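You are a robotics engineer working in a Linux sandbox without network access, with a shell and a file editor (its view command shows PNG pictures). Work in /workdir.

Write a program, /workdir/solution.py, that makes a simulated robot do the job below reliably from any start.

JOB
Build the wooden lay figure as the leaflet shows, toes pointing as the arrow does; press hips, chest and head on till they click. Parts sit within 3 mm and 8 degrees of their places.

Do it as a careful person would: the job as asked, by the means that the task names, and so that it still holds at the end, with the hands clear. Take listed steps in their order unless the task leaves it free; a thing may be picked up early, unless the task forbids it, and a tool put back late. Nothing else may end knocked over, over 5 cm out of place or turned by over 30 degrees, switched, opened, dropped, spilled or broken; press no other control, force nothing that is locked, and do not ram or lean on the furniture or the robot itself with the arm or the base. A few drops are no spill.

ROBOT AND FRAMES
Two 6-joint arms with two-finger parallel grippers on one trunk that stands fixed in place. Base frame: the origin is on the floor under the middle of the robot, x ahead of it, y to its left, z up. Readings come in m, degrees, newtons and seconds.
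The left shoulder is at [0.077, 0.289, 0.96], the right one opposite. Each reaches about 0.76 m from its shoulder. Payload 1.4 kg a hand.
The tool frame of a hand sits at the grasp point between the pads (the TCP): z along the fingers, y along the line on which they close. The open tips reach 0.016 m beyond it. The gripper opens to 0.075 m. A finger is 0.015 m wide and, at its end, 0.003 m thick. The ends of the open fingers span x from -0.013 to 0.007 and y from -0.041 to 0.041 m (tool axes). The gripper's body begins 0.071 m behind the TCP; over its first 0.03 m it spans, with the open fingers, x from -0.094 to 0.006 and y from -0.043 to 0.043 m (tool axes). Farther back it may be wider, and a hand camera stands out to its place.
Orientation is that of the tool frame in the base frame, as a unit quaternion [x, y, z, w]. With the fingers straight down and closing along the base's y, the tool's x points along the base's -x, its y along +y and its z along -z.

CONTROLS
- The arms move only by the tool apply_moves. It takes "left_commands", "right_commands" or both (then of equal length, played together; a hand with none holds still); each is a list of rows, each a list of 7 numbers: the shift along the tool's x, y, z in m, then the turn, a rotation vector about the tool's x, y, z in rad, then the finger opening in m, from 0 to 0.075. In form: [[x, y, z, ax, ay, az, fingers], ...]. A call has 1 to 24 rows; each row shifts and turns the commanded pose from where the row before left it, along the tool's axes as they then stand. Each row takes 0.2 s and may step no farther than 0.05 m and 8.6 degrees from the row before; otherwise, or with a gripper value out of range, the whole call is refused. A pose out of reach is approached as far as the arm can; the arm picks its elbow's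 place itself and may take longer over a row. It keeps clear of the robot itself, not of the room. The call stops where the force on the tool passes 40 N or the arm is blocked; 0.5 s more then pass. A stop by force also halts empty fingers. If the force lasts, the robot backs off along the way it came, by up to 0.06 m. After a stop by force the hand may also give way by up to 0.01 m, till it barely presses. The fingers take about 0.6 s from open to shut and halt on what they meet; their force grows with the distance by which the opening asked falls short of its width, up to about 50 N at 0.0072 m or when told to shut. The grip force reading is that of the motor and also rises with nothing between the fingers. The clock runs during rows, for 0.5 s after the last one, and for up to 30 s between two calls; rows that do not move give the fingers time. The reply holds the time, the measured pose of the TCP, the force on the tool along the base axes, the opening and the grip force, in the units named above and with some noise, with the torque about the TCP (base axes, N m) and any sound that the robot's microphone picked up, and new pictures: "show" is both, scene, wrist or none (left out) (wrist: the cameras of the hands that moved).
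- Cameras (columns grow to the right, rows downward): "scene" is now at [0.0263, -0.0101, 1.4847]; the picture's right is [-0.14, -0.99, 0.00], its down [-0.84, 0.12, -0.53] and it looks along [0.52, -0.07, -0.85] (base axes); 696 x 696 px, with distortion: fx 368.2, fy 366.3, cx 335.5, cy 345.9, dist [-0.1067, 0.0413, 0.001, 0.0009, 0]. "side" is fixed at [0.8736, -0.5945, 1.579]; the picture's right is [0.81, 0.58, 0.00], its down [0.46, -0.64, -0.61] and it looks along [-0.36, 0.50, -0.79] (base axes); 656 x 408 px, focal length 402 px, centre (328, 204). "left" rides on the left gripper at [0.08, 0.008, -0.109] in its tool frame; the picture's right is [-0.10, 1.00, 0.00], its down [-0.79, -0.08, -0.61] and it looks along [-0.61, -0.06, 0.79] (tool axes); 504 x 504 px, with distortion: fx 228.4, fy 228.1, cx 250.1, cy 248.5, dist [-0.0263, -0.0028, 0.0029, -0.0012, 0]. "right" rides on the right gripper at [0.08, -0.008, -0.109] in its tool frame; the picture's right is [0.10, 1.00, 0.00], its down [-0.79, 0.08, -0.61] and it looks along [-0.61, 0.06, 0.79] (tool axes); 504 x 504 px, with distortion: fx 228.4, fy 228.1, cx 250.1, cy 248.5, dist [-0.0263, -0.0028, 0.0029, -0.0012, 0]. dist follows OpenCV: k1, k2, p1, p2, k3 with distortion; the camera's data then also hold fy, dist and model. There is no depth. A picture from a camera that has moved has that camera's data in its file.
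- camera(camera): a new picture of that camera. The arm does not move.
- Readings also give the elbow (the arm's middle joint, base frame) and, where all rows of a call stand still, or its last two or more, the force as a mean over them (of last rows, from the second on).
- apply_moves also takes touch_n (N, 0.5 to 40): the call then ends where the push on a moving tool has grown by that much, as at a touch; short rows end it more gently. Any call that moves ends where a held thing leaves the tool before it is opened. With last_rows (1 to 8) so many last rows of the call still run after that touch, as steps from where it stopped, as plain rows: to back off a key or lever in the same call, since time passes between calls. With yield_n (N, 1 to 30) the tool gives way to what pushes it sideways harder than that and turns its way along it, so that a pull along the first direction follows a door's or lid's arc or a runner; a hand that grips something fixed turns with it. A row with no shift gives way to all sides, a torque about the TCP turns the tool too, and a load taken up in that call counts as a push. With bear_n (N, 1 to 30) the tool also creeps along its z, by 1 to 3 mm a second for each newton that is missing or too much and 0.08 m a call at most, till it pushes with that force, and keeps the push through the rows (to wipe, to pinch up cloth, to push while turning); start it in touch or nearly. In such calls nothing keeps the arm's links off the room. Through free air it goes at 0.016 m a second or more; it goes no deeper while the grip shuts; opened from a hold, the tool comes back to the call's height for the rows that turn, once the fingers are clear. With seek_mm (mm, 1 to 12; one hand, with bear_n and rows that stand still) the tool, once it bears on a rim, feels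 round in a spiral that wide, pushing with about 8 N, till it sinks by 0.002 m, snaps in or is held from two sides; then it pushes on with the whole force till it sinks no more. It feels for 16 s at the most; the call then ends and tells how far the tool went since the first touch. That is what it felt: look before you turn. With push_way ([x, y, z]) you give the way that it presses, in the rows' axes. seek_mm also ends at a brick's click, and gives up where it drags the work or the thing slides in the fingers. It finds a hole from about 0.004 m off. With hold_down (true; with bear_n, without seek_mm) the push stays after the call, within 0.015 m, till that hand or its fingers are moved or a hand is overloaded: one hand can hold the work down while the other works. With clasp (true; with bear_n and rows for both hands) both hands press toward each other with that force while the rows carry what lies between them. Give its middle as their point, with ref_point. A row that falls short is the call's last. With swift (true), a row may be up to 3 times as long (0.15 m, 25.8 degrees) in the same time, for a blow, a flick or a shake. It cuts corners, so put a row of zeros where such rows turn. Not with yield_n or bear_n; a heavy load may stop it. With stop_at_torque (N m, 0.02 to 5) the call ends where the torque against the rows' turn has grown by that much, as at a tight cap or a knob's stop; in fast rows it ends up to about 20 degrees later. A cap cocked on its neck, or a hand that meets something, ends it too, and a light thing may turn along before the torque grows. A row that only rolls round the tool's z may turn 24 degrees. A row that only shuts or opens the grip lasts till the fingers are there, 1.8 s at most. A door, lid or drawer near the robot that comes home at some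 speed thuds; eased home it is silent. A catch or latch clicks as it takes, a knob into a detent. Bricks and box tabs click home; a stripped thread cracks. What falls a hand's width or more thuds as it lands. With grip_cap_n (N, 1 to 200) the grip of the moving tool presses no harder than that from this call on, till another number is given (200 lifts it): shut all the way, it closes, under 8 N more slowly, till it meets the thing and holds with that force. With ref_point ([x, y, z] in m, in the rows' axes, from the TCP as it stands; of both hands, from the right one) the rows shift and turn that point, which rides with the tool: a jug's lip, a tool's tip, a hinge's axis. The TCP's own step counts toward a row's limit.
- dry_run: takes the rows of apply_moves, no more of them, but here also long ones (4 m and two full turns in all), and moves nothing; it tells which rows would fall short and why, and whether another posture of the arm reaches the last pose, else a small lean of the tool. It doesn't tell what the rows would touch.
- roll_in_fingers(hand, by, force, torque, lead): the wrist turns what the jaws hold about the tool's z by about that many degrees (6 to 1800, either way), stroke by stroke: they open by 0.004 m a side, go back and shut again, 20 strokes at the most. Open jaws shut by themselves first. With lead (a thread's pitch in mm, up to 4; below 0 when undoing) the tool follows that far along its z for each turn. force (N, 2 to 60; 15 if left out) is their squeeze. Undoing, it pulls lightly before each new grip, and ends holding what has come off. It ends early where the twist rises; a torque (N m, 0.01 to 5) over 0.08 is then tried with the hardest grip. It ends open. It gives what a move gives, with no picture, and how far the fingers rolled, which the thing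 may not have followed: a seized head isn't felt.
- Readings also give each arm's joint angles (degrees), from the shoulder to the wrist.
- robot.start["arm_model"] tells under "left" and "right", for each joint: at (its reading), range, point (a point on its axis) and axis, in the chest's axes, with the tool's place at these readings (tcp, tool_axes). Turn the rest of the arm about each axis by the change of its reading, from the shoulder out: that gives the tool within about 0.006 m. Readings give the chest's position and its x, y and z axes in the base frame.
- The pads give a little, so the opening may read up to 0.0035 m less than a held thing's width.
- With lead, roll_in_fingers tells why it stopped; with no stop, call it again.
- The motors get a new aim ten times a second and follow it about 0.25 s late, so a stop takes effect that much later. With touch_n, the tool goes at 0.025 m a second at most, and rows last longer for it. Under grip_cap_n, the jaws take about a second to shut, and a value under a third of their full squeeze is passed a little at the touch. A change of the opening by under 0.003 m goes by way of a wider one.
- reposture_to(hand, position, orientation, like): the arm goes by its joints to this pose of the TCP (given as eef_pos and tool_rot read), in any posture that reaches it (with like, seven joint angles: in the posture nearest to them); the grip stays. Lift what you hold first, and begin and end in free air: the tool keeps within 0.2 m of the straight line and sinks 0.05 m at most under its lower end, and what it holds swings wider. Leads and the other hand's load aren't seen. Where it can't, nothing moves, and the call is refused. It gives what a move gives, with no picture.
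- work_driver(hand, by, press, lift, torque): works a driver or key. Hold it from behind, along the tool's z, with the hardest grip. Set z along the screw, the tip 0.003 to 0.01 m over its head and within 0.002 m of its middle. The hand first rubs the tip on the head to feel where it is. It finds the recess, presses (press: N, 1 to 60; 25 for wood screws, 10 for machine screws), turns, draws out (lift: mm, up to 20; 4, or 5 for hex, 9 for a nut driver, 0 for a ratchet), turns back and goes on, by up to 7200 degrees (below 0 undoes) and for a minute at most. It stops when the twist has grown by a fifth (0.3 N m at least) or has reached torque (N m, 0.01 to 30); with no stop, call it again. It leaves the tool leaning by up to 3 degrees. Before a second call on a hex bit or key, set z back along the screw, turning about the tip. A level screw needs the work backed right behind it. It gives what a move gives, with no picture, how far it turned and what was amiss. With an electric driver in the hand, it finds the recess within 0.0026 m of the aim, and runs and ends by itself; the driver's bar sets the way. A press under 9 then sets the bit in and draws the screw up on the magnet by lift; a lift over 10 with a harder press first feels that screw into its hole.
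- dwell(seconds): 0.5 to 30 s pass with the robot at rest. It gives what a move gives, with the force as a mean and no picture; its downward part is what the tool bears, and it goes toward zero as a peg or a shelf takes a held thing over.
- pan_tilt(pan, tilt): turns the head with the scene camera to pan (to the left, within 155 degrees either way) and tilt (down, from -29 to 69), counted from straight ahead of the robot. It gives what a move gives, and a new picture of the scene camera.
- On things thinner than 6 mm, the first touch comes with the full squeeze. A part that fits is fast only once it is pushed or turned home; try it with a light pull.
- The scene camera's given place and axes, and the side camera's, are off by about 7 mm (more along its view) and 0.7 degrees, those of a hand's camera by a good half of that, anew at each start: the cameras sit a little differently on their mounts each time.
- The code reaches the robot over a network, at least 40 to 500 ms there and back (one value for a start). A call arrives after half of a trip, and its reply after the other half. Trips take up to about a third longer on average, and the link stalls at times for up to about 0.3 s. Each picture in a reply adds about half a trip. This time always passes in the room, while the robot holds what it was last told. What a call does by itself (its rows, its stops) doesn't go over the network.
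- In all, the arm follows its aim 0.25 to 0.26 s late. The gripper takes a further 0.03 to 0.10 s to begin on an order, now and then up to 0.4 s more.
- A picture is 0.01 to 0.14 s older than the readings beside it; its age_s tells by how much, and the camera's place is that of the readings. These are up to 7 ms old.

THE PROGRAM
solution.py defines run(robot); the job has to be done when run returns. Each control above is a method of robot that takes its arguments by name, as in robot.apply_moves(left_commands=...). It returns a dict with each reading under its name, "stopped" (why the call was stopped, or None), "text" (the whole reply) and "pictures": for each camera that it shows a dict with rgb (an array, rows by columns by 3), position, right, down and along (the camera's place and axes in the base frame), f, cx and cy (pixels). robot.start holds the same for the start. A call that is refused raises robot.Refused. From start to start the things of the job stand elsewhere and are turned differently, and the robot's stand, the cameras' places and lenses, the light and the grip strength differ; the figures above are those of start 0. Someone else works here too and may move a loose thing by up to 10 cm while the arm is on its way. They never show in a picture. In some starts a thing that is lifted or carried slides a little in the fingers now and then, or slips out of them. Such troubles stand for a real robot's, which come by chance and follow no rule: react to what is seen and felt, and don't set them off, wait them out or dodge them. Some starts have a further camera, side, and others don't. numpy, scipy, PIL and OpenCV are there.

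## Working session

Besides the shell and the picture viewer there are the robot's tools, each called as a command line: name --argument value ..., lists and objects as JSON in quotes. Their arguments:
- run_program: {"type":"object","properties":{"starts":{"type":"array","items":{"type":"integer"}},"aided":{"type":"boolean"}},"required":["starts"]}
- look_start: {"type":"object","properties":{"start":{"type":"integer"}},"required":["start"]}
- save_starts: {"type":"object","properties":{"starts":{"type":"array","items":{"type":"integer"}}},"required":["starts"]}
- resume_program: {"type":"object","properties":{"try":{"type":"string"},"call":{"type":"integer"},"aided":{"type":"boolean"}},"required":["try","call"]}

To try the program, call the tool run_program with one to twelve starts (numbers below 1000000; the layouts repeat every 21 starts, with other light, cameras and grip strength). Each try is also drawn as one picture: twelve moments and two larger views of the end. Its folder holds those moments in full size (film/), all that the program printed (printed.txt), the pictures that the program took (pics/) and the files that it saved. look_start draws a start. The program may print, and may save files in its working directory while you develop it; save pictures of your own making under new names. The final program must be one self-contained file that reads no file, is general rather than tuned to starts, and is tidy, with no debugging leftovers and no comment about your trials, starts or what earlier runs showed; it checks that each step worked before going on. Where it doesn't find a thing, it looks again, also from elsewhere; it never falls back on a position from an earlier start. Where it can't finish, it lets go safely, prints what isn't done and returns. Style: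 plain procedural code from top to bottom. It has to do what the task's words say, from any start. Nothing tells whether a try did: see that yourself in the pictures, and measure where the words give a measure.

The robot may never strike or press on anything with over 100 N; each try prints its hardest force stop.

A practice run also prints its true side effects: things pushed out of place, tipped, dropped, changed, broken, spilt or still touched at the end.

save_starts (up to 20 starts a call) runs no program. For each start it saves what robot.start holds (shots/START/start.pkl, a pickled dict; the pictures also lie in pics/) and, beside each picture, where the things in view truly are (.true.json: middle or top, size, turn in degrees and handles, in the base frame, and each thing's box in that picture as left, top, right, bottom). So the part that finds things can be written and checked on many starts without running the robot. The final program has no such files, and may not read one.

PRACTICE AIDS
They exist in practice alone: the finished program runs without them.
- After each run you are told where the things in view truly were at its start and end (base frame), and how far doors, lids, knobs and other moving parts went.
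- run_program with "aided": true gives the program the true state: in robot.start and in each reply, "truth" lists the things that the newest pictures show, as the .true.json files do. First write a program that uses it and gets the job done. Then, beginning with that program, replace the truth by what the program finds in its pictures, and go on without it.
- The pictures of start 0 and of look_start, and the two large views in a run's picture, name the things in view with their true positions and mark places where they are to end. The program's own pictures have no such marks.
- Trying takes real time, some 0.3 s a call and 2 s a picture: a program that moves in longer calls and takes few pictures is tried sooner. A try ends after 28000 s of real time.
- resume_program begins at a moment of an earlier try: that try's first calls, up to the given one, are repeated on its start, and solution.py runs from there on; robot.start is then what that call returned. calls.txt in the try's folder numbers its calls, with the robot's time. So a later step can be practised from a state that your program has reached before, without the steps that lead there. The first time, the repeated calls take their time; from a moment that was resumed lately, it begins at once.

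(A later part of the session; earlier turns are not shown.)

```bash
cd /workdir; cat src/70_plan.py src/75_survey.py
```

```text
# ---------------------------------------------------------------------------------------------------- planning grips

PADS = np.array([(0, 0, 7), (2, 0, 12.5)]) * MM
TILTS = np.r_[np.arange(-180, 180, 15), 8, 22, 38, 49, 55] * DEG
SPARE, APPROACH, HOVER, ENGAGED = .02, .055, .025, .012
SNUG = np.array([0, 0, 0, 2 * MM])
REGRIP_COST = 5


def leaflet_steps():
    """The seats in the leaflet's order, each fixed to its base. length is how far the rod or pin stands out beyond it."""
    rigid = new_thing('seat').at

    def step(kind, base, seat, length, press=False):
        return Record(kind=kind, parent=next(t for t in world.things if t.kind == base), T=seat, at=rigid, length=length,
                      press=press, thing=None, presses=0, good=False, mends=0, failures=[])
    legs = [step(kind, 'stand', rod @ shift(0, 0, z), LEG_ROD_LENGTH - z)
            for kind, z in (('foot', 0), ('shin', .013), ('knee', .0622), ('thigh', .0762)) for rod in LEG_RODS]
    trunk = [step('hips', 'stand', shift(0, 0, .150), .013, True), step('waist', 'hips', shift(0, 0, .030), .026),
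             step('chest', 'hips', shift(0, 0, .0437), .0123, True), step('head', 'chest', shift(0, 0, .0533), .011, True)]
    arms = [step(kind, 'chest', rod @ shift(0, 0, z), ARM_ROD_LENGTH - z)
            for kind, z in (('upper arm', .009), ('forearm', .051), ('hand', .086)) for rod in ARM_RODS]
    return legs + trunk + arms


def alike(shape):
    """The turns that leave a shape as it is."""
    turns = turn(Z, np.linspace(0, 2 * np.pi, shape.ways or 24, endpoint=False))
    return np.r_[turns, turns @ shift(0, 0, shape.height) @ turn(X, np.pi)] if shape.flips else turns


def grips_of(thing):
    """For each place to grip a thing: tool poses in its frame, by symmetry and tilt, and their costs.
    A foot may also be taken askew, as the closing fingers turn it straight, or by heel and toe if need be."""
    grips = []
    for point, azimuths, width in thing.shape.grips:
        azimuths = azimuths or (range(0, 360 // thing.shape.ways, 15) if thing.shape.ways else [0])
        azimuth, tilt, pad = grid(np.array(azimuths) * DEG, TILTS, [0, 1]).T
        at, tools = shift(np.array(point) * MM), aimed(azimuth, tilt) @ shift(-PADS[pad.astype(int)])
        holds = alike(thing.shape)[:, None] @ at @ tools
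        for askew in (0, 20, 35, 50) if thing.kind == 'foot' and width < 20 and upright(pose(thing)) else (0,):
            takes = at @ turn(Z, np.array([[askew], [-askew]]) * DEG) @ tools if askew else holds
            grips.append(Record(point=point, width=width * MM, opening=width * MM + SPARE + .4 * askew * MM, takes=takes, holds=holds,
                                cost=.7 * pad + (askew / 30) ** 2 + 9 * (width > 40)))
    return grips


def worst_costs(hand, stations, opening, spheres):
    """The highest cost, by strain and tightness, met at a series of stations, each an array of tool poses.
    It is infinite where one is out of reach or touches something."""
    postures = np.zeros((len(stations),) + stations[0].shape[:-2] + (6,))
    strains, tightness = np.zeros((2,) + postures.shape[1:-1])
    for q, tools in zip(postures, stations):
        ok = np.isfinite(strains)
        q[ok] = solve(hand, tools[ok])
        strains[ok] = np.maximum(strains[ok], strain(hand, q[ok]))
    for q in postures:
        ok = np.isfinite(strains + tightness)
        if ok.any():
            gap = clearance(hand, q[ok], opening, spheres)
            tightness[ok] = np.maximum(tightness[ok], np.where(gap > LEAST_GAP, 2 * np.exp((LEAST_GAP - gap) / .005), np.inf))
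    return strains + tightness


def pick_costs(hand, thing, T, tools, opening):
    """The costs of taking up, or of putting down, a thing that rests at T with these tool poses."""
    spheres = np.vstack([room_spheres([thing]), moved(T, thing.shape.spheres) - [0, 0, 0, LEAST_GAP]])
    tools = T @ tools
    stations = [tools, tools @ shift(0, 0, -APPROACH), tools @ shift(0, 0, -APPROACH / 2), shift(UP * .03) @ tools]
    return worst_costs(hand, stations, opening, spheres)


def thread_costs(hand, thing, step, tools, width):
    """The costs of threading a thing held with these tool poses, and how far above its seat it has to be let go."""
    seat, spheres, opening = pose(step), room_spheres([thing]) - SNUG, width + SPARE / 2
    engaged = 0 if step.press else max(step.length - (ENGAGED if step.parent.kind != 'chest' else thing.shape.height / 2), 0)
    heights = np.linspace(step.length + HOVER, engaged, 4)
    cost = worst_costs(hand, [seat @ shift(0, 0, z) @ tools for z in heights], opening, spheres)
    drop, going = np.full(cost.shape, engaged, float), np.isfinite(cost)
    for z in np.array([100, 80, 60, 45, 35, 25, 15, 8, 2]) * MM:
        if z < engaged and step.parent.kind != 'chest':
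            going[going] = worst_costs(hand, [seat @ shift(0, 0, z) @ tools[going]], opening, spheres) < cost[going] + 2
            drop[going] = z
    ok = np.isfinite(cost)
    freed = seat @ shift(drop[ok, None] * UP) @ tools[ok]
    cost[ok] = np.maximum(cost[ok], worst_costs(hand, [freed @ shift(0, 0, -z) for z in (.02, .04)], opening, spheres))
    lean = np.arccos(np.clip(-(seat @ tools)[..., Z, Z], -1, 1))
    cost += shunned(step, hand, tools) + step.press * (lean / (25 * DEG)) ** 2
    return cost + drop / .02 * (step.parent.kind != 'chest'), drop


def free_rests(thing, orientations, count):
    """Poses for a thing on the mat with room round them, spread over where the hands work best."""
    spots, radius = grid(np.arange(.32, .62, .02), np.arange(-.4, .41, .02), [MAT_TOP]), norm(thing.shape.spheres[:, :2]).max() + .015
    spheres = np.vstack([room_spheres([thing]), moved(pose(world.mat), chain((.09, 0, 0), (.09, .4, 0), .04, .02))])
    room = (norm(spots[:, None, :2] - spheres[:, :2]) - spheres[:, 3]).min(1) - radius
    wishes = [(.43, -.17), (.43, .17), (.44, -.3), (.44, .3), (.54, -.12), (.54, .12)][:count]
    cost = np.where(on_mat(spots, -min(radius, .04) - .025) & (room > .008), .3 * np.exp(-room / .025), np.inf)
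    return [shift(spots[(cost + norm(spots[:, :2] - wish)).argmin()]) @ T for wish in wishes if np.isfinite(cost.min())
            for T in orientations]


def best_move(ways, takes, puts):
    """The cheapest of the hands and grips, given the costs of taking and of putting for each of them."""
    best = Record(cost=np.inf)
    for (hand, grip), take, put in zip(ways, takes, puts):
        cost = take.min(0) + put + grip.cost
        k = cost.argmin()
        if cost[k] < best.cost:
            i = take[:, k].argmin()
            best = Record(cost=cost[k], hand=hand, width=grip.width, opening=grip.opening, take=grip.takes[i, k],
                          hold=grip.holds[i % len(grip.holds), k], rest=None)
    return best


def plan_move(thing, put_costs, rests=None):
    """How to take a thing to its goal, if need be by way of a rest from which it can be gripped better.
    With no put_costs, how to take it to any of the rests."""
    ways = [(hand, grip) for grip in grips_of(thing) for hand in HANDS]
    takes = [pick_costs(hand, thing, pose(thing), g.takes, g.opening) + shunned(thing, hand, g.takes) for hand, g in ways]
    puts = put_costs and [put_costs(hand, g) for hand, g in ways]
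    best = best_move(ways, takes, puts) if puts else Record(cost=np.inf)
    if best.cost < REGRIP_COST + 3 or not any(np.isfinite(take).any() for take in takes):
        return best
    for rest in rests or free_rests(thing, resting_poses(thing.shape, 1 if upright(pose(thing)) else 8), 4):
        costs = {(hand, g.point): pick_costs(hand, thing, rest, g.holds, g.opening) for hand, g in ways if g.takes is g.holds}
        there = [costs[hand, g.point] for hand, g in ways]
        first = best_move(ways, takes, [cost.min(0) for cost in there])
        if puts and first.cost < 2 * best.cost:
            first.cost = (first.cost + best_move(ways, there, puts).cost) / 2
        first.cost += REGRIP_COST + 3 * (1 - rest[Z, Z])
        if first.cost < best.cost:
            best, first.rest = first, rest
    return best


def shunned(thing, hand, tools):
    """A cost for tool poses like those that have failed on this thing or seat."""
    cost = np.zeros(tools.shape[:-2])
    for failed_hand, failed in thing.failures:
        cost += 3 * (failed_hand == hand) * np.exp(-norm((pose(thing) @ tools - failed)[..., :3, Z]) / .4)
    return cost


def plan_step(steps):
    """The best next move for the open steps of one kind; with two alike, the other is kept in mind."""
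    things = [t for t in world.things if t.kind == steps[0].kind and t.state == 'loose']
    known = {}

    def put_costs(j, hand, grip):
        if (j, hand, grip.point) not in known:
            known[j, hand, grip.point] = thread_costs(hand, things[0], steps[j], grip.holds, grip.width)[0].min(0)
        return known[j, hand, grip.point]
    moves = [[plan_move(t, partial(put_costs, j)) for j in range(len(steps))] for t in things]
    costs = np.minimum([[move.cost for move in row] for row in moves], 100)
    pairs = costs[::-1, ::-1] if costs.shape == (2, 2) else 0
    i, j = np.unravel_index((1.01 * costs + pairs).argmin(), costs.shape)
    if np.isfinite(moves[i][j].cost):
        return things[i], steps[j], moves[i][j]
    return make_room(things[i])


def make_room(thing):
    """For a thing that no grip takes to its place, a move that puts it, or one of its neighbours, elsewhere."""
    for other in sorted(world.things[1:], key=lambda t: norm(pose(t)[:2, 3] - pose(thing)[:2, 3])):
        if other.state == 'loose' and other.removals < 2 and norm(pose(other)[:2, 3] - pose(thing)[:2, 3]) < .17:
            move = plan_move(other, None)
            if np.isfinite(move.cost):
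                other.removals += 1
                return other, None, move
    raise Setback(f'no grip takes the {thing.kind} to its place')


# ---------------------------------------------------------------------------------------------------- looking round

SURVEY = {'right': [(-.12, -.36, -35, 55), (.08, -.3, 10, 40), (.05, -.12, 40, 50), (-.14, -.14, -20, 70), (-.1, .05, 20, 45)],
          'left': [(-.12, .36, 35, 55), (-.03, .25, -35, 45), (-.16, .12, 20, 70), (-.03, -.02, -10, 40), (-.14, -.14, -25, 50)]}


def look_down(hand, target, swing, dip, distance):
    """A view of a place on the table from about this side, this steeply and this far; none if the arm has no way."""
    wish = aimed(heading(target - SHOULDER[hand]) + swing * DEG, (90 - dip) * DEG)[:3, Z]
    go_home(OTHER[hand])
    spheres, hiders = np.vstack([room_spheres(), arm_at(OTHER[hand], HOME[OTHER[hand]], WIDEST)]), present_spheres()
    try:
        travel(hand, viewpoint(hand, target[None], lambda d, r: 5 * norm(d - wish) + 12 * abs(r - distance), spheres,
                               hiders=hiders[norm(hiders[:, :2] - target[:2]) > .03] * [1, 1, 1, distance < .2]), WIDEST)
    except NoWay:
        return []
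    return look(hand)


def look_round():
    """Views from both hands that cover the mat; they differ a little from time to time."""
    return [view for hand in HANDS for x, y, swing, dip in SURVEY[hand]
            for view in look_down(hand, apply(pose(world.mat), np.array([x, y, 0])), swing + world.random.normal() * 8, dip, .3)]


def look_closely(place):
    """Two near views of a place on the table."""
    for hand in sorted(HANDS, key=lambda h: -SIDE[h] * place[Y]):
        views = [view for swing, dip in ((25, 70), (-30, 42)) for view in look_down(hand, place, swing * SIDE[hand], dip, .15)]
        if views:
            break
    return views


def fit_in_turn(views, sources, rounds):
    """Fits views that were taken one after the other, with the arms moving in between."""
    for view in views:
        for hand in HANDS:
            age_play(hand, np.ones(6))
        fit_outlines([view], sources, rounds)
    for hand in HANDS:
        age_play(hand, np.full(6, 3))
    for view in views:
        place_camera(view)


def identify(views):
    """Finds the lost things in the views. What leaves doubt is looked at closely and judged once more."""
    seen = []
    for last in False, False, False, True:
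        sought = lost()
        last_places = np.array([pose(t)[:3, 3] for t in sought])
        strays = sorted(recognise(views, sought), key=lambda place: norm(last_places - place).min())[:2 * len(lost())]
        doubted = [t for t in sought if t.state != 'lost' and t.doubted]
        places = [apply(pose(t), t.shape.middle) for t in doubted] + strays
        places = [place for place in places if all(norm(place - other) > .025 for other in seen)]
        if last or not places:
            break
        for place in sorted(places, key=lambda place: place[Y]):
            views = views + look_closely(place)
            seen.append(place)
        for thing in doubted:
            thing.state = 'lost'
    for thing in present():
        thing.doubted = False


def survey():
    """Finds the mat and the parts, and with them the errors of the arms and cameras."""
    for thing in world.things:
        thing.state = 'lost'
    go_home(*HANDS)
    note(world.robot.pan_tilt(pan=-5, tilt=55))
    scene, = look('scene')
    T, _ = find_mat([scene], on_plane(.6, 0, 0), np.arange(-70, 71, 3) * DEG, .35, .01)
    anchor(world.mat, 'fixed', None, T, spread([15, 15, 0], [0, 0, 2]))
    views = [scene] + look_round()
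    balance(views)
    views = [classify(view) for view in views]
    for things, doubt, rounds in ([world.stand], 8, 8), (world.things, 3, 5):
        recognise(views[:len(things)], things)
        for thing in present():
            loosen(thing, spread([doubt, doubt, 0], 0))
        world.P[:len(ROBOT_DOUBT), :len(ROBOT_DOUBT)] += np.diag((ROBOT_DOUBT / 3) ** 2)
        loosen(world.mat, spread([5, 5, 0], [0, 0, .5]))
        fit_in_turn(views, (fingertips, mat_edges, features), rounds)
        for thing in world.things:
            thing.state = 'lost'
    identify(views)
    world.surveyed = True


def take_stock(thorough):
    """Checks with the scene camera that the loose things are where they should be, and looks for those that are not."""
    go_home(*HANDS)
    scene, = look('scene')
    fit_outlines([scene], (features,))
    unsure = [step for step in world.steps if step.thing and step.thing.doubted]
    for thing in present():
        shown, share = support(thing, [scene])
        trace('  stock', thing.kind, shown, round(share, 2)) if share < .6 else None
        if thing.doubted and thing.state != 'held' and thing is not world.stand or thing.state == 'loose' and shown > 7 and share < .3:
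            thing.state = 'lost'
    if lost() and not thorough:
        identify([scene])
    if lost() or thorough:
        views = [scene] + look_round()
        for thing in [t for t in present() if thorough and t.state == 'loose' and t is not world.stand]:
            thing.state = 'lost'
        identify(views) if lost() else None
    for step in unsure:
        if step.thing.state == 'lost':
            step.thing.state, step.thing.doubted = 'mounted', False
        else:
            step.thing, step.mends = None, 0
    if lost():
        raise Setback(f'the {lost()[0].kind} cannot be found')


def hunt(views, thing, sigma):
    """Moves a thing's estimate, by about sigma at most, to where its outline best matches the wood in the views."""
    bare = [cv2.GaussianBlur(view.material[BARE], (0, 0), 1.5) for view in views]
    axes, pivot = pose(thing.parent)[:3, :3], shift(thing.shape.middle)
    for scale in 1, .6, .3, .15:
        steps = world.random.normal(size=(500, 6)) * sigma * scale * np.linspace(0, 1.5, 500)[:, None]
        middle, score = (pose(thing) @ pivot)[:3, 3], -np.square(steps / (sigma + 1e-9)).sum(1) * 20
        for view, image in zip(views, bare):
            for f in [f for f in features(view) if f.thing is thing and f.material in (LIGHT, DARK, SOMBRE)]:
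                points = f.points + (steps[:, None, :3] + np.cross(steps[:, None, 3:], (f.points - middle) @ axes)) @ axes.T
                pixels = project(view, points.reshape(-1, 3))[0].reshape(len(steps), -1, 2)
                score += (sample(image, pixels + 2 * f.normals) - sample(image, pixels - 2 * f.normals)).sum(1)
        thing.T = nudged(thing.T @ pivot, steps[score.argmax()]) @ inverse(pivot)


def refit(views, *doubts):
    """Fits the views, allowing each (thing, sigma) to have moved that much or, if need be, much more.
    Returns the things that cannot be fitted; the estimate then stays as it was."""
    def saved():
        return world.x.copy(), world.P.copy(), [thing.T for thing, _ in doubts]

    def restore(state):
        world.x, world.P = state[0].copy(), state[1].copy()
        for (thing, _), T in zip(doubts, state[2]):
            thing.T = T
        for view in views:
            place_camera(view)

    before, tries, wide = saved(), [], [False] * len(doubts)
    for _ in range(2):
        restore(before)
        for (thing, sigma), search in zip(doubts, wide):
            if search:
                hunt(views, thing, 10 * sigma)
            loosen(thing, sigma * (5 if search else 1), apply(thing.T, thing.shape.middle))
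        fit_outlines(views)
        shown, shares = np.array([support(thing, views) for thing, _ in doubts]).T
        shares[shown < 8] = 1
        tries.append((shares.sum() - .1 * sum(wide), shares, saved()))
        wide = shares < .8
        if not wide.any():
            break
    _, shares, state = max(tries, key=lambda t: t[0])
    misfits = [thing for (thing, _), share in zip(doubts, shares) if share < .55]
    restore(before if misfits else state)
    return misfits


def confirm(views, *doubts):
    for thing in refit(views, *doubts):
        thing.doubted = thing.state != 'mounted'
        raise Setback(f'the {thing.kind} is not where it should be')
```

```bash
cd /workdir; cat src/80_act.py src/90_run.py
```

```text
# ---------------------------------------------------------------------------------------------------- handling

ON_TABLE, IN_FINGERS = spread([.7, .7, 0], [0, 0, .7]), spread([.3, .15, .3], [.4, .8, .4])
WEIGHTS, GRIP_FORCES, LIGHT_GRIP = {'stand': 5.5}, {'stand': 200, 'hips': 25, 'chest': 25, 'head': 20}, 10
PRESS_FORCES = 0, 2, 4, 6, 8, 10, 12, 14, 16
PRESS_SPOTS = {'hips': ((.013, .030), (WIDEST, .004)), 'chest': ((.013, .0533), (.036, .051)), 'head': ((0, .046),)}
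SEAT_HEIGHT_LIMIT, SEAT_TURN_LIMIT = 2.5 * MM, 4 * DEG


def on_rod(thing):
    """How much a mounted thing may shift and turn between two looks."""
    return spread([.1, .1, 1], [.2, .2, 2 * (thing.shape.ways > 0)])


def grasp_of(thing):
    """The pose of the tool that holds a thing, in the thing's frame."""
    return inverse(pose(thing)) @ pose(thing.parent)


def grip(thing, move, *doubts):
    """Closes the fingers on a thing, looking at it twice on the way."""
    hand = move.hand
    thing.failures.append((hand, pose(thing) @ move.take))
    travel(hand, solve(hand, back(pose(thing) @ move.take, APPROACH)), move.opening)
    if abs(world.grip[hand] - move.opening) > MM:
        set_fingers(hand, move.opening)
    confirm(look(hand), *doubts)
    for distance in .025, .012:
        glide(hand, back(pose(thing) @ move.take, distance), learn=.8, pace=1.3)
    refit(look(hand), *doubts)
    for _ in range(4):
        miss = glide(hand, pose(thing) @ move.take, learn=.7)
        trace('  miss', miss * 1e3)
        if norm(miss * [.5, 1, .5]) < 1.2 * MM:
            break
    set_fingers(hand, move.width + .003)
    set_fingers(hand, 0, grip_cap_n=GRIP_FORCES.get(thing.kind, LIGHT_GRIP))
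    if not max(move.width - .006, .0015) < world.opening[hand] < move.width + .004:
        thing.doubted = thing.state == 'loose'
        raise Setback(f'the fingers did not shut on the {thing.kind}')
    miss = shift((inverse(pose(hand)) @ pose(thing) @ move.take)[:3, 3] * [1, 0, 1])
    anchor(thing, 'held', hand, pose(hand) @ miss @ inverse(move.hold), spread([1, .6, 1], 3), PADS[0])
    thing.width = move.width


def pick(thing, move):
    hand = move.hand
    go_home(OTHER[hand])
    grip(thing, move, (thing, ON_TABLE))
    world.push[hand] = UP * WEIGHTS.get(thing.kind, 0)
    glide(hand, shift(UP * .03) @ pose(hand), pace=1.5)
    refit(look(hand), (thing, IN_FINGERS))
    thing.failures.pop()


def put_down(thing, rest):
    hand, turns, opening = thing.parent, alike(thing.shape), thing.width + SPARE
    goal = rest @ turns[pick_costs(hand, thing, rest, turns @ grasp_of(thing), opening).argmin()]
    travel(hand, solve(hand, shift(UP * .03) @ goal @ grasp_of(thing)))
    refit(look(hand), (thing, IN_FINGERS))
    glide(hand, shift(UP * .007) @ goal @ grasp_of(thing), learn=.9)
    world.push[hand] = np.zeros(3)
    glide(hand, shift(UP * -.002) @ goal @ grasp_of(thing))
    set_fingers(hand, opening)
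    set_loose(thing, shift((pose(thing) - goal)[:3, 3] * [1, 1, 0]) @ goal, 2, 4)
    glide(hand, back(pose(hand), APPROACH), pace=2)
    confirm(look(hand), (thing, ON_TABLE))


def set_aside(thing):
    """Puts a held thing down on a free spot, upright if the hand can."""
    tools, rests = alike(thing.shape) @ grasp_of(thing), free_rests(thing, resting_poses(thing.shape, 8), 6)
    costs = [pick_costs(thing.parent, thing, rest, tools, thing.width + SPARE).min() + 5 * (not upright(rest)) for rest in rests]
    if not np.isfinite(min(costs, default=np.inf)):
        raise Setback(f'there is no place to put the {thing.kind} down')
    put_down(thing, rests[np.argmin(costs)])


# ---------------------------------------------------------------------------------------------------- threading

def tool_at(thing, step, height):
    """The tool pose that holds the thing this far above its seat."""
    return pose(step) @ shift(0, 0, height) @ thing.turned @ grasp_of(thing)


def mouth(thing, step):
    """Where the mouth of the held thing's bore is, counted from its seat."""
    return (inverse(pose(step)) @ pose(thing) @ inverse(thing.turned))[:3, 3]


def watch(thing, step, way):
    """Sets the free hand where its camera sees the rod's tip from the side, clear of the other arm's way."""
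    hand, watcher = thing.parent, OTHER[thing.parent]
    tip, row = pose(step) @ shift(0, 0, step.length), pose(world.stand)[:3, X]
    F = true_frames(hand, solve(hand, tool_at(thing, step, step.length)))
    across = unit(np.cross(tip[:3, Z], tip[:3, 3] - apply(F[-1], LENS[hand])))

    def preference(directions, distances):
        in_line = np.exp(-np.square((directions @ np.cross(UP, row)) / .25))
        return 12 * distances - 6 * abs(directions @ across) + 2 * abs(directions[:, Z] + .3) + 2 * in_line
    spheres = np.vstack([room_spheres(), arm_at(hand, way, thing.width)])
    screens = [(F[-1], piece) for piece in hand_pieces(hand, thing.width)] + [(F[i], piece) for i, piece in ARM_PIECES]
    travel(watcher, viewpoint(watcher, apply(tip, grid([0], [0], [-.011, -.003])), preference, spheres, screens), WIDEST)


def lower(thing, step, height, stride):
    """Leads the thing down its rod to this height, stride by stride. Returns whether it followed."""
    start = mouth(thing, step)[Z]
    for goal in np.linspace(start, height, int((start - height) / stride) + 2)[1:] if start > height + MM else ():
        glide(thing.parent, tool_at(thing, step, goal))
        trace('  lower', np.r_[goal, mouth(thing, step)] * 1e3, world.reply[thing.parent + '_contact_force'])
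        if mouth(thing, step)[Z] > goal + max(.003, .3 * stride):
            return False
    return True


def lift_off(thing, step):
    """Lifts the held thing along its rod till it is clear of the tip."""
    rise = max(step.length + HOVER - mouth(thing, step)[Z], 0)
    glide(thing.parent, shift(pose(step)[:3, Z] * rise) @ pose(thing.parent))


def enter(thing, step):
    """Brings the bore over the rod and on to it."""
    hand, tip = thing.parent, step.length
    for _ in range(5):
        confirm(look(*HANDS), (thing, IN_FINGERS), *figure_doubts())
        for height in .017, .009:
            glide(hand, tool_at(thing, step, tip + height), learn=.8)
        confirm(look(*HANDS), (thing, IN_FINGERS), *figure_doubts())
        for _ in range(4):
            glide(hand, tool_at(thing, step, tip + .0035), learn=.6)
            trace('  aim', mouth(thing, step) * 1e3 - [0, 0, tip * 1e3])
            if norm(mouth(thing, step)[:2]) < .8 * MM:
                break
        lower(thing, step, max(tip - .009, .002), .006)
        confirm(look(*HANDS), (thing, IN_FINGERS), *figure_doubts())
        trace('mouth', mouth(thing, step) * 1e3 - [0, 0, tip * 1e3])
        if mouth(thing, step)[Z] < tip - (.0025 if step.press else .004) and norm(mouth(thing, step)[:2]) < .0015:
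            return
        lift_off(thing, step)
    raise Setback(f'the {thing.kind} did not find its rod')


def push_on(thing, step):
    """Pushes a tight-fitting part far enough on to stand by itself."""
    for force in 1.5, 3, 4.5:
        if mouth(thing, step)[Z] > .003:
            glide(thing.parent, tool_at(thing, step, mouth(thing, step)[Z] - MM), push=-UP * force)
            trace('  push', force, mouth(thing, step) * 1e3)
    relax(thing.parent)


def open_joints():
    """How many of the parts that have to click are on but not fast, going by the sounds heard."""
    return sum(s.press and s.thing is not None for s in world.steps) - world.sounds.count('snap') + world.sounds.count('pop')


def figure_doubts():
    """How much the figure may have moved between two looks; a trunk with an open joint can sway."""
    sway = spread([.1, .1, .3], [2, .5, .5]) if open_joints() > 0 else spread(.02, .05)
    return [(world.stand, ON_TABLE)] + [(s.thing, sway) for s in world.steps if s.press and s.thing]


def press(step):
    """Presses a part down till its joint clicks: with the fingertips astride its pin or neck or, where they
    have no room, with its sides between the fingers."""
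    kind, spheres, thing = step.kind, room_spheres() - SNUG, step.thing
    azimuth, tilt = grid(np.array(range(0, 360, 15) if kind == 'head' else (90, 270)) * DEG, np.arange(10, 86, 5) * DEG).T
    for opening, top in PRESS_SPOTS[kind]:
        clamps = opening == WIDEST
        tools = shift(UP * top) @ aimed(azimuth, tilt) @ shift(-FINGERTIP[0] * [1, 0, 1 - clamps / 2])
        stations = [back(pose(thing) @ shift(UP * .004) @ tools, z) for z in (0, .02, .04)]
        costs = np.array([worst_costs(h, stations, opening, spheres) + 6 * tilt ** 2 + shunned(thing, h, tools)
                          + 3 * norm((pose(h) - stations[2])[:, :3, 3]) for h in HANDS])
        if np.isfinite(costs.min()):
            break
    else:
        raise Setback(f'no hand can press on the {kind}')
    i, k = np.unravel_index(costs.argmin(), costs.shape)
    hand, tool = HANDS[i], tools[k]
    trace('press with', hand, np.array([opening, azimuth[k] / DEG, tilt[k] / DEG, costs.min()]))
    step.presses += 1
    go_home(OTHER[hand])
    travel(hand, solve(hand, stations[2][k]), opening)
    set_fingers(hand, opening)
    for distance in .015, 0:
        confirm(look(hand), *figure_doubts())
        glide(hand, back(pose(thing) @ shift(UP * .004) @ tool, distance), learn=.8)
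    if clamps:
        set_fingers(hand, 0, grip_cap_n=15)
    snaps, touch = world.sounds.count('snap'), pose(hand) if clamps else pose(thing) @ tool
    for force in PRESS_FORCES:
        depth = min(0, (pose(hand) - touch)[Z, 3]) - MM
        if world.sounds.count('snap') > snaps or depth < -.006 - max(seat_error(step)[0], 0):
            break
        glide(hand, shift(UP * depth) @ touch, push=-UP * force)
        trace('press', force, (inverse(pose(step)) @ pose(hand) @ inverse(tool))[:3, 3] * 1e3, world.reply[hand + '_contact_force'])
    relax(hand)
    set_fingers(hand, opening) if clamps else glide(hand, shift(UP * .005) @ touch)
    glide(hand, back(pose(hand), .04), pace=1.5)
    if world.sounds.count('snap') > snaps:
        anchor(thing, 'mounted', step, pose(step), spread(.2, .5))
    else:
        thing.failures.append((hand, touch))
    refit(look(hand), *figure_doubts())


def release(thing, step):
    """Lets go of a thing that is on its rod and draws the hand back."""
    hand, height = thing.parent, max(mouth(thing, step)[Z], 0) * (thing.kind == 'head')
    set_fingers(hand, thing.width + SPARE / 2)
    mount(thing, step, height)
    loosen(world.stand, spread([3, 3, 0], [0, 0, 3]) * (step.parent is world.stand))
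    glide(hand, back(pose(hand), .04), pace=1.5)


def seat(thing, step, height):
    """Takes a thing that is on its rod down to this height, lets go and sees whether it sits right."""
    push_on(thing, step) if step.press else lower(thing, step, height, .01 if step.parent.kind == 'chest' else .03)
    release(thing, step)
    views = look(*HANDS)
    step.good = not refit(views, (thing, on_rod(thing)), *figure_doubts()) and support(thing, views)[0] > 14 \
        and sits_right(step) and thing.kind != 'hand'


def seat_error(step):
    """How far a mounted thing sits above its seat, and how far it is turned on it."""
    T = inverse(pose(step)) @ pose(step.thing)
    return T[Z, 3], heading(T[:2, X]) * (step.thing.shape.ways > 0)


def sits_right(step):
    height, turned = seat_error(step)
    trace('seated', step.kind, np.array([height * 1e3, turned / DEG]))
    return step.press or abs(height) < SEAT_HEIGHT_LIMIT and abs(turned) < SEAT_TURN_LIMIT


def thread(thing, step):
    hand, turns = thing.parent, alike(thing.shape)
    costs, drops = thread_costs(hand, thing, step, turns @ grasp_of(thing), thing.width)
    if not np.isfinite(costs.min()):
        raise Setback(f'the {thing.kind} is held too awkwardly')
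    thing.turned, drop = turns[costs.argmin()], drops[costs.argmin()]
    last = tool_at(thing, step, drop)
    way = solve(hand, np.array([tool_at(thing, step, step.length + HOVER), last, last @ shift(0, 0, -.04)]))
    step.failures.append((hand, last))
    travel(hand, way[0])
    watch(thing, step, way)
    thing.step = step
    enter(thing, step)
    seat(thing, step, drop)
    step.failures.pop()


def inspect(step):
    """Looks closely at a mounted thing, with one camera from the side and one from as far along its rod as may be."""
    thing, stand, axis = step.thing, world.stand, pose(step)[:3, Z]
    probes, hiders = apply(pose(thing), thing.shape.middle)[None], present_spheres([thing])
    near = 'left' if axis[Y] + probes[0, Y] > 0 else 'right'
    go_home(*HANDS)
    for hand, steep in (near, thing.shape.ways > 0), (OTHER[near], False):
        spheres = np.vstack([room_spheres(), arm_at(OTHER[hand], true_joints(OTHER[hand]), WIDEST)])
        travel(hand, viewpoint(hand, probes, lambda d, r: 25 * r + 5 * abs(np.arccos(-d @ axis) - (0 if steep else 1.3)),
                               spheres, hiders=hiders[hiders[:, 3] > .004]), WIDEST)
    misfits = refit(look(*HANDS), (thing, 2 * on_rod(thing)), (stand, ON_TABLE))
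    if misfits:
        thing.doubted = misfits[0] is thing and not step.press
        raise Setback(f'the {misfits[0].kind} is not where it should be')
    step.good = sits_right(step)


def mend(step):
    """Grips a mounted thing once more, to turn it straight or to press it home."""
    thing, best = step.thing, Record(cost=np.inf)
    spheres = np.vstack([room_spheres([thing]), moved(pose(thing), thing.shape.spheres) - SNUG]) - SNUG
    for hand, g in [(hand, g) for g in grips_of(thing) for hand in HANDS if g.takes is g.holds]:
        holds, opening = g.holds.reshape(-1, 4, 4), g.width + SPARE * .6
        now = pose(thing) @ holds
        stations = [now, pose(step) @ holds] + [now @ shift(0, 0, -z) for z in (APPROACH / 2, APPROACH)]
        cost = worst_costs(hand, stations, opening, spheres) + shunned(thing, hand, holds)
        cost += step.press * (2 * np.arccos(-holds[:, Z, Z].clip(-1, 1))) ** 2
        if cost.min() < best.cost:
            best = Record(cost=cost.min(), hand=hand, width=g.width, opening=opening, take=holds[cost.argmin()],
                          hold=holds[cost.argmin()], rest=None)
    if not np.isfinite(best.cost):
        raise Setback(f'the mounted {thing.kind} cannot be gripped')
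    go_home(OTHER[best.hand])
    grip(thing, best, (thing, on_rod(thing)), (world.stand, ON_TABLE))
    thing.turned, thing.step = np.eye(4), step
    for _ in range(2):
        glide(best.hand, tool_at(thing, step, mouth(thing, step)[Z]), learn=.6)
    seat(thing, step, 0)


def withdraw(hand):
    """Takes a hand clear of what it was working on. A part that is well on its rod is left there."""
    thing = held(hand)
    if thing and thing.step:
        step, where = thing.step, mouth(thing, thing.step)
        if norm(where[:2]) < .002 and where[Z] < step.length - min(ENGAGED, step.length / 2):
            release(thing, step)
        else:
            lift_off(thing, step)
            thing.step = None
    elif not thing:
        if not world.grip[hand]:
            set_fingers(hand, world.opening[hand] + .015)
        q = solve(hand, np.array([pose(hand), back(pose(hand), .04)]))
        now, then = clearance(hand, q, world.opening[hand], room_spheres()) if np.isfinite(strain(hand, q[1])) else (1, 1)
        if now < min(then, TRAVEL_GAP / 2):
            glide(hand, back(pose(hand), .04), pace=1.5)


# ---------------------------------------------------------------------------------------------------- the job

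MOST_STALLS = 7


def place_stand():
    """Sets the stand where both arms reach it well, with one rod toward each of them."""
    stand, T = world.stand, pose(world.stand)
    spots = np.r_[[T[:3, 3]], grid(np.arange(.38, .58, .01), np.arange(-.15, .151, .01), [MAT_TOP])]
    spheres = room_spheres([stand])
    room = (norm(spots[:, None, :2] - spheres[:, :2]) - spheres[:, 3]).min(1) - .062
    cost = .1 * np.exp(-room / .02) + norm(spots[:, :2] - [.42, 0])
    cost[1:][~on_mat(spots[1:], -.068) | (room[1:] < .008)] = np.inf
    if cost[0] > cost.min() + .03 or abs(T[X, X]) > .35:
        move = plan_move(stand, None, [shift(spots[cost.argmin()]) @ turn(Z, yaw * DEG) for yaw in (-90, 90)])
        if not np.isfinite(move.cost):
            raise Setback('no grip moves the stand')
        trace('stand to', move.rest[:3, 3], cost.min(), move.cost)
        pick(stand, move)
        put_down(stand, move.rest)


def add_part(steps):
    """Makes one move toward filling one of these seats."""
    thing, step, move = plan_step(steps)
    pick(thing, move)
    if move.rest is None:
        thread(thing, step)
    else:
        put_down(thing, move.rest)


def build():
    """Goes on with the leaflet from wherever the figure stands. The feet are looked at once more at the end."""
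    if not any(step.thing for step in world.steps):
        place_stand()
    for _ in range(150):
        empty = [step for step in world.steps if not step.thing]
        unsure = [step for step in world.steps if step.thing and not step.good and step.mends < 3]
        if open_joints() > 0:
            step = min((s for s in world.steps if s.press and s.thing), key=lambda s: s.presses)
            if step.presses > 5:
                return
            press(step)
        elif unsure:
            unsure[0].mends += 1
            inspect(unsure[0])
            if not unsure[0].good and unsure[0].mends < 3:
                mend(unsure[0])
        elif empty:
            add_part([step for step in empty if step.kind == empty[0].kind])
        elif not world.reviewed:
            world.reviewed = True
            for step in world.steps[:2]:
                step.good, step.mends = False, 0
        else:
            return


def clear_away():
    """Puts down what the hands hold and takes them out of the way."""
    for hand in HANDS:
        withdraw(hand)
    go_home(*HANDS)
    for hand in HANDS:
        if held(hand):
            set_aside(held(hand))
            go_home(hand)


def set_up(robot):
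    world.robot, world.joints, world.opening, world.random = robot, {}, {}, np.random.default_rng(0)
    world.sag, world.sounds, world.surveyed, world.reviewed = {h: USUAL_SAG for h in HANDS}, [], False, False
    start_estimate()
    note(robot.start)
    world.aim, world.sent, world.grip, world.push = {}, {}, {h: WIDEST for h in HANDS}, {h: np.zeros(3) for h in HANDS}
    world.tint = {camera: np.ones(3) for camera in MOUNTS}
    world.mount = {h: inverse(read_pose(robot.start, h)) @ camera_pose(robot.start['pictures'][h]) for h in HANDS}
    world.steps = leaflet_steps()
    for hand in HANDS:
        take_command(hand)


def recover(thorough):
    """Frees the hands and finds out where everything is now."""
    for hand in HANDS:
        withdraw(hand)
    if not world.surveyed:
        survey()
    take_stock(thorough)
    for hand in HANDS:
        take_command(hand)
    clear_away()


def work():
    """Builds the figure, and starts again from what it finds after each setback, as long as it gets on."""
    stalls = 0
    while stalls < MOST_STALLS:
        done = sum(step.thing is not None for step in world.steps)
        try:
            recover(thorough=stalls % 3 == 2)
            return build()
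        except (Setback, world.robot.Refused, ValueError) as setback:
            print('Setback:', setback)
            trace('CAUGHT', setback)
            stalls = 0 if sum(step.thing is not None for step in world.steps) > done else stalls + 1


def run(robot):
    set_up(robot)
    work()
    for _ in range(3):
        try:
            clear_away()
            break
        except (Setback, robot.Refused) as setback:
            print('Setback:', setback)
    faults = [f'a {s.kind} is not on' if not s.thing else f'a {s.kind} may not sit right' for s in world.steps if not s.good]
    faults += ['a joint of the trunk has not clicked'] * (open_joints() > 0)
    print('Not done: ' + '; '.join(faults) if faults else 'The figure is built.')
```

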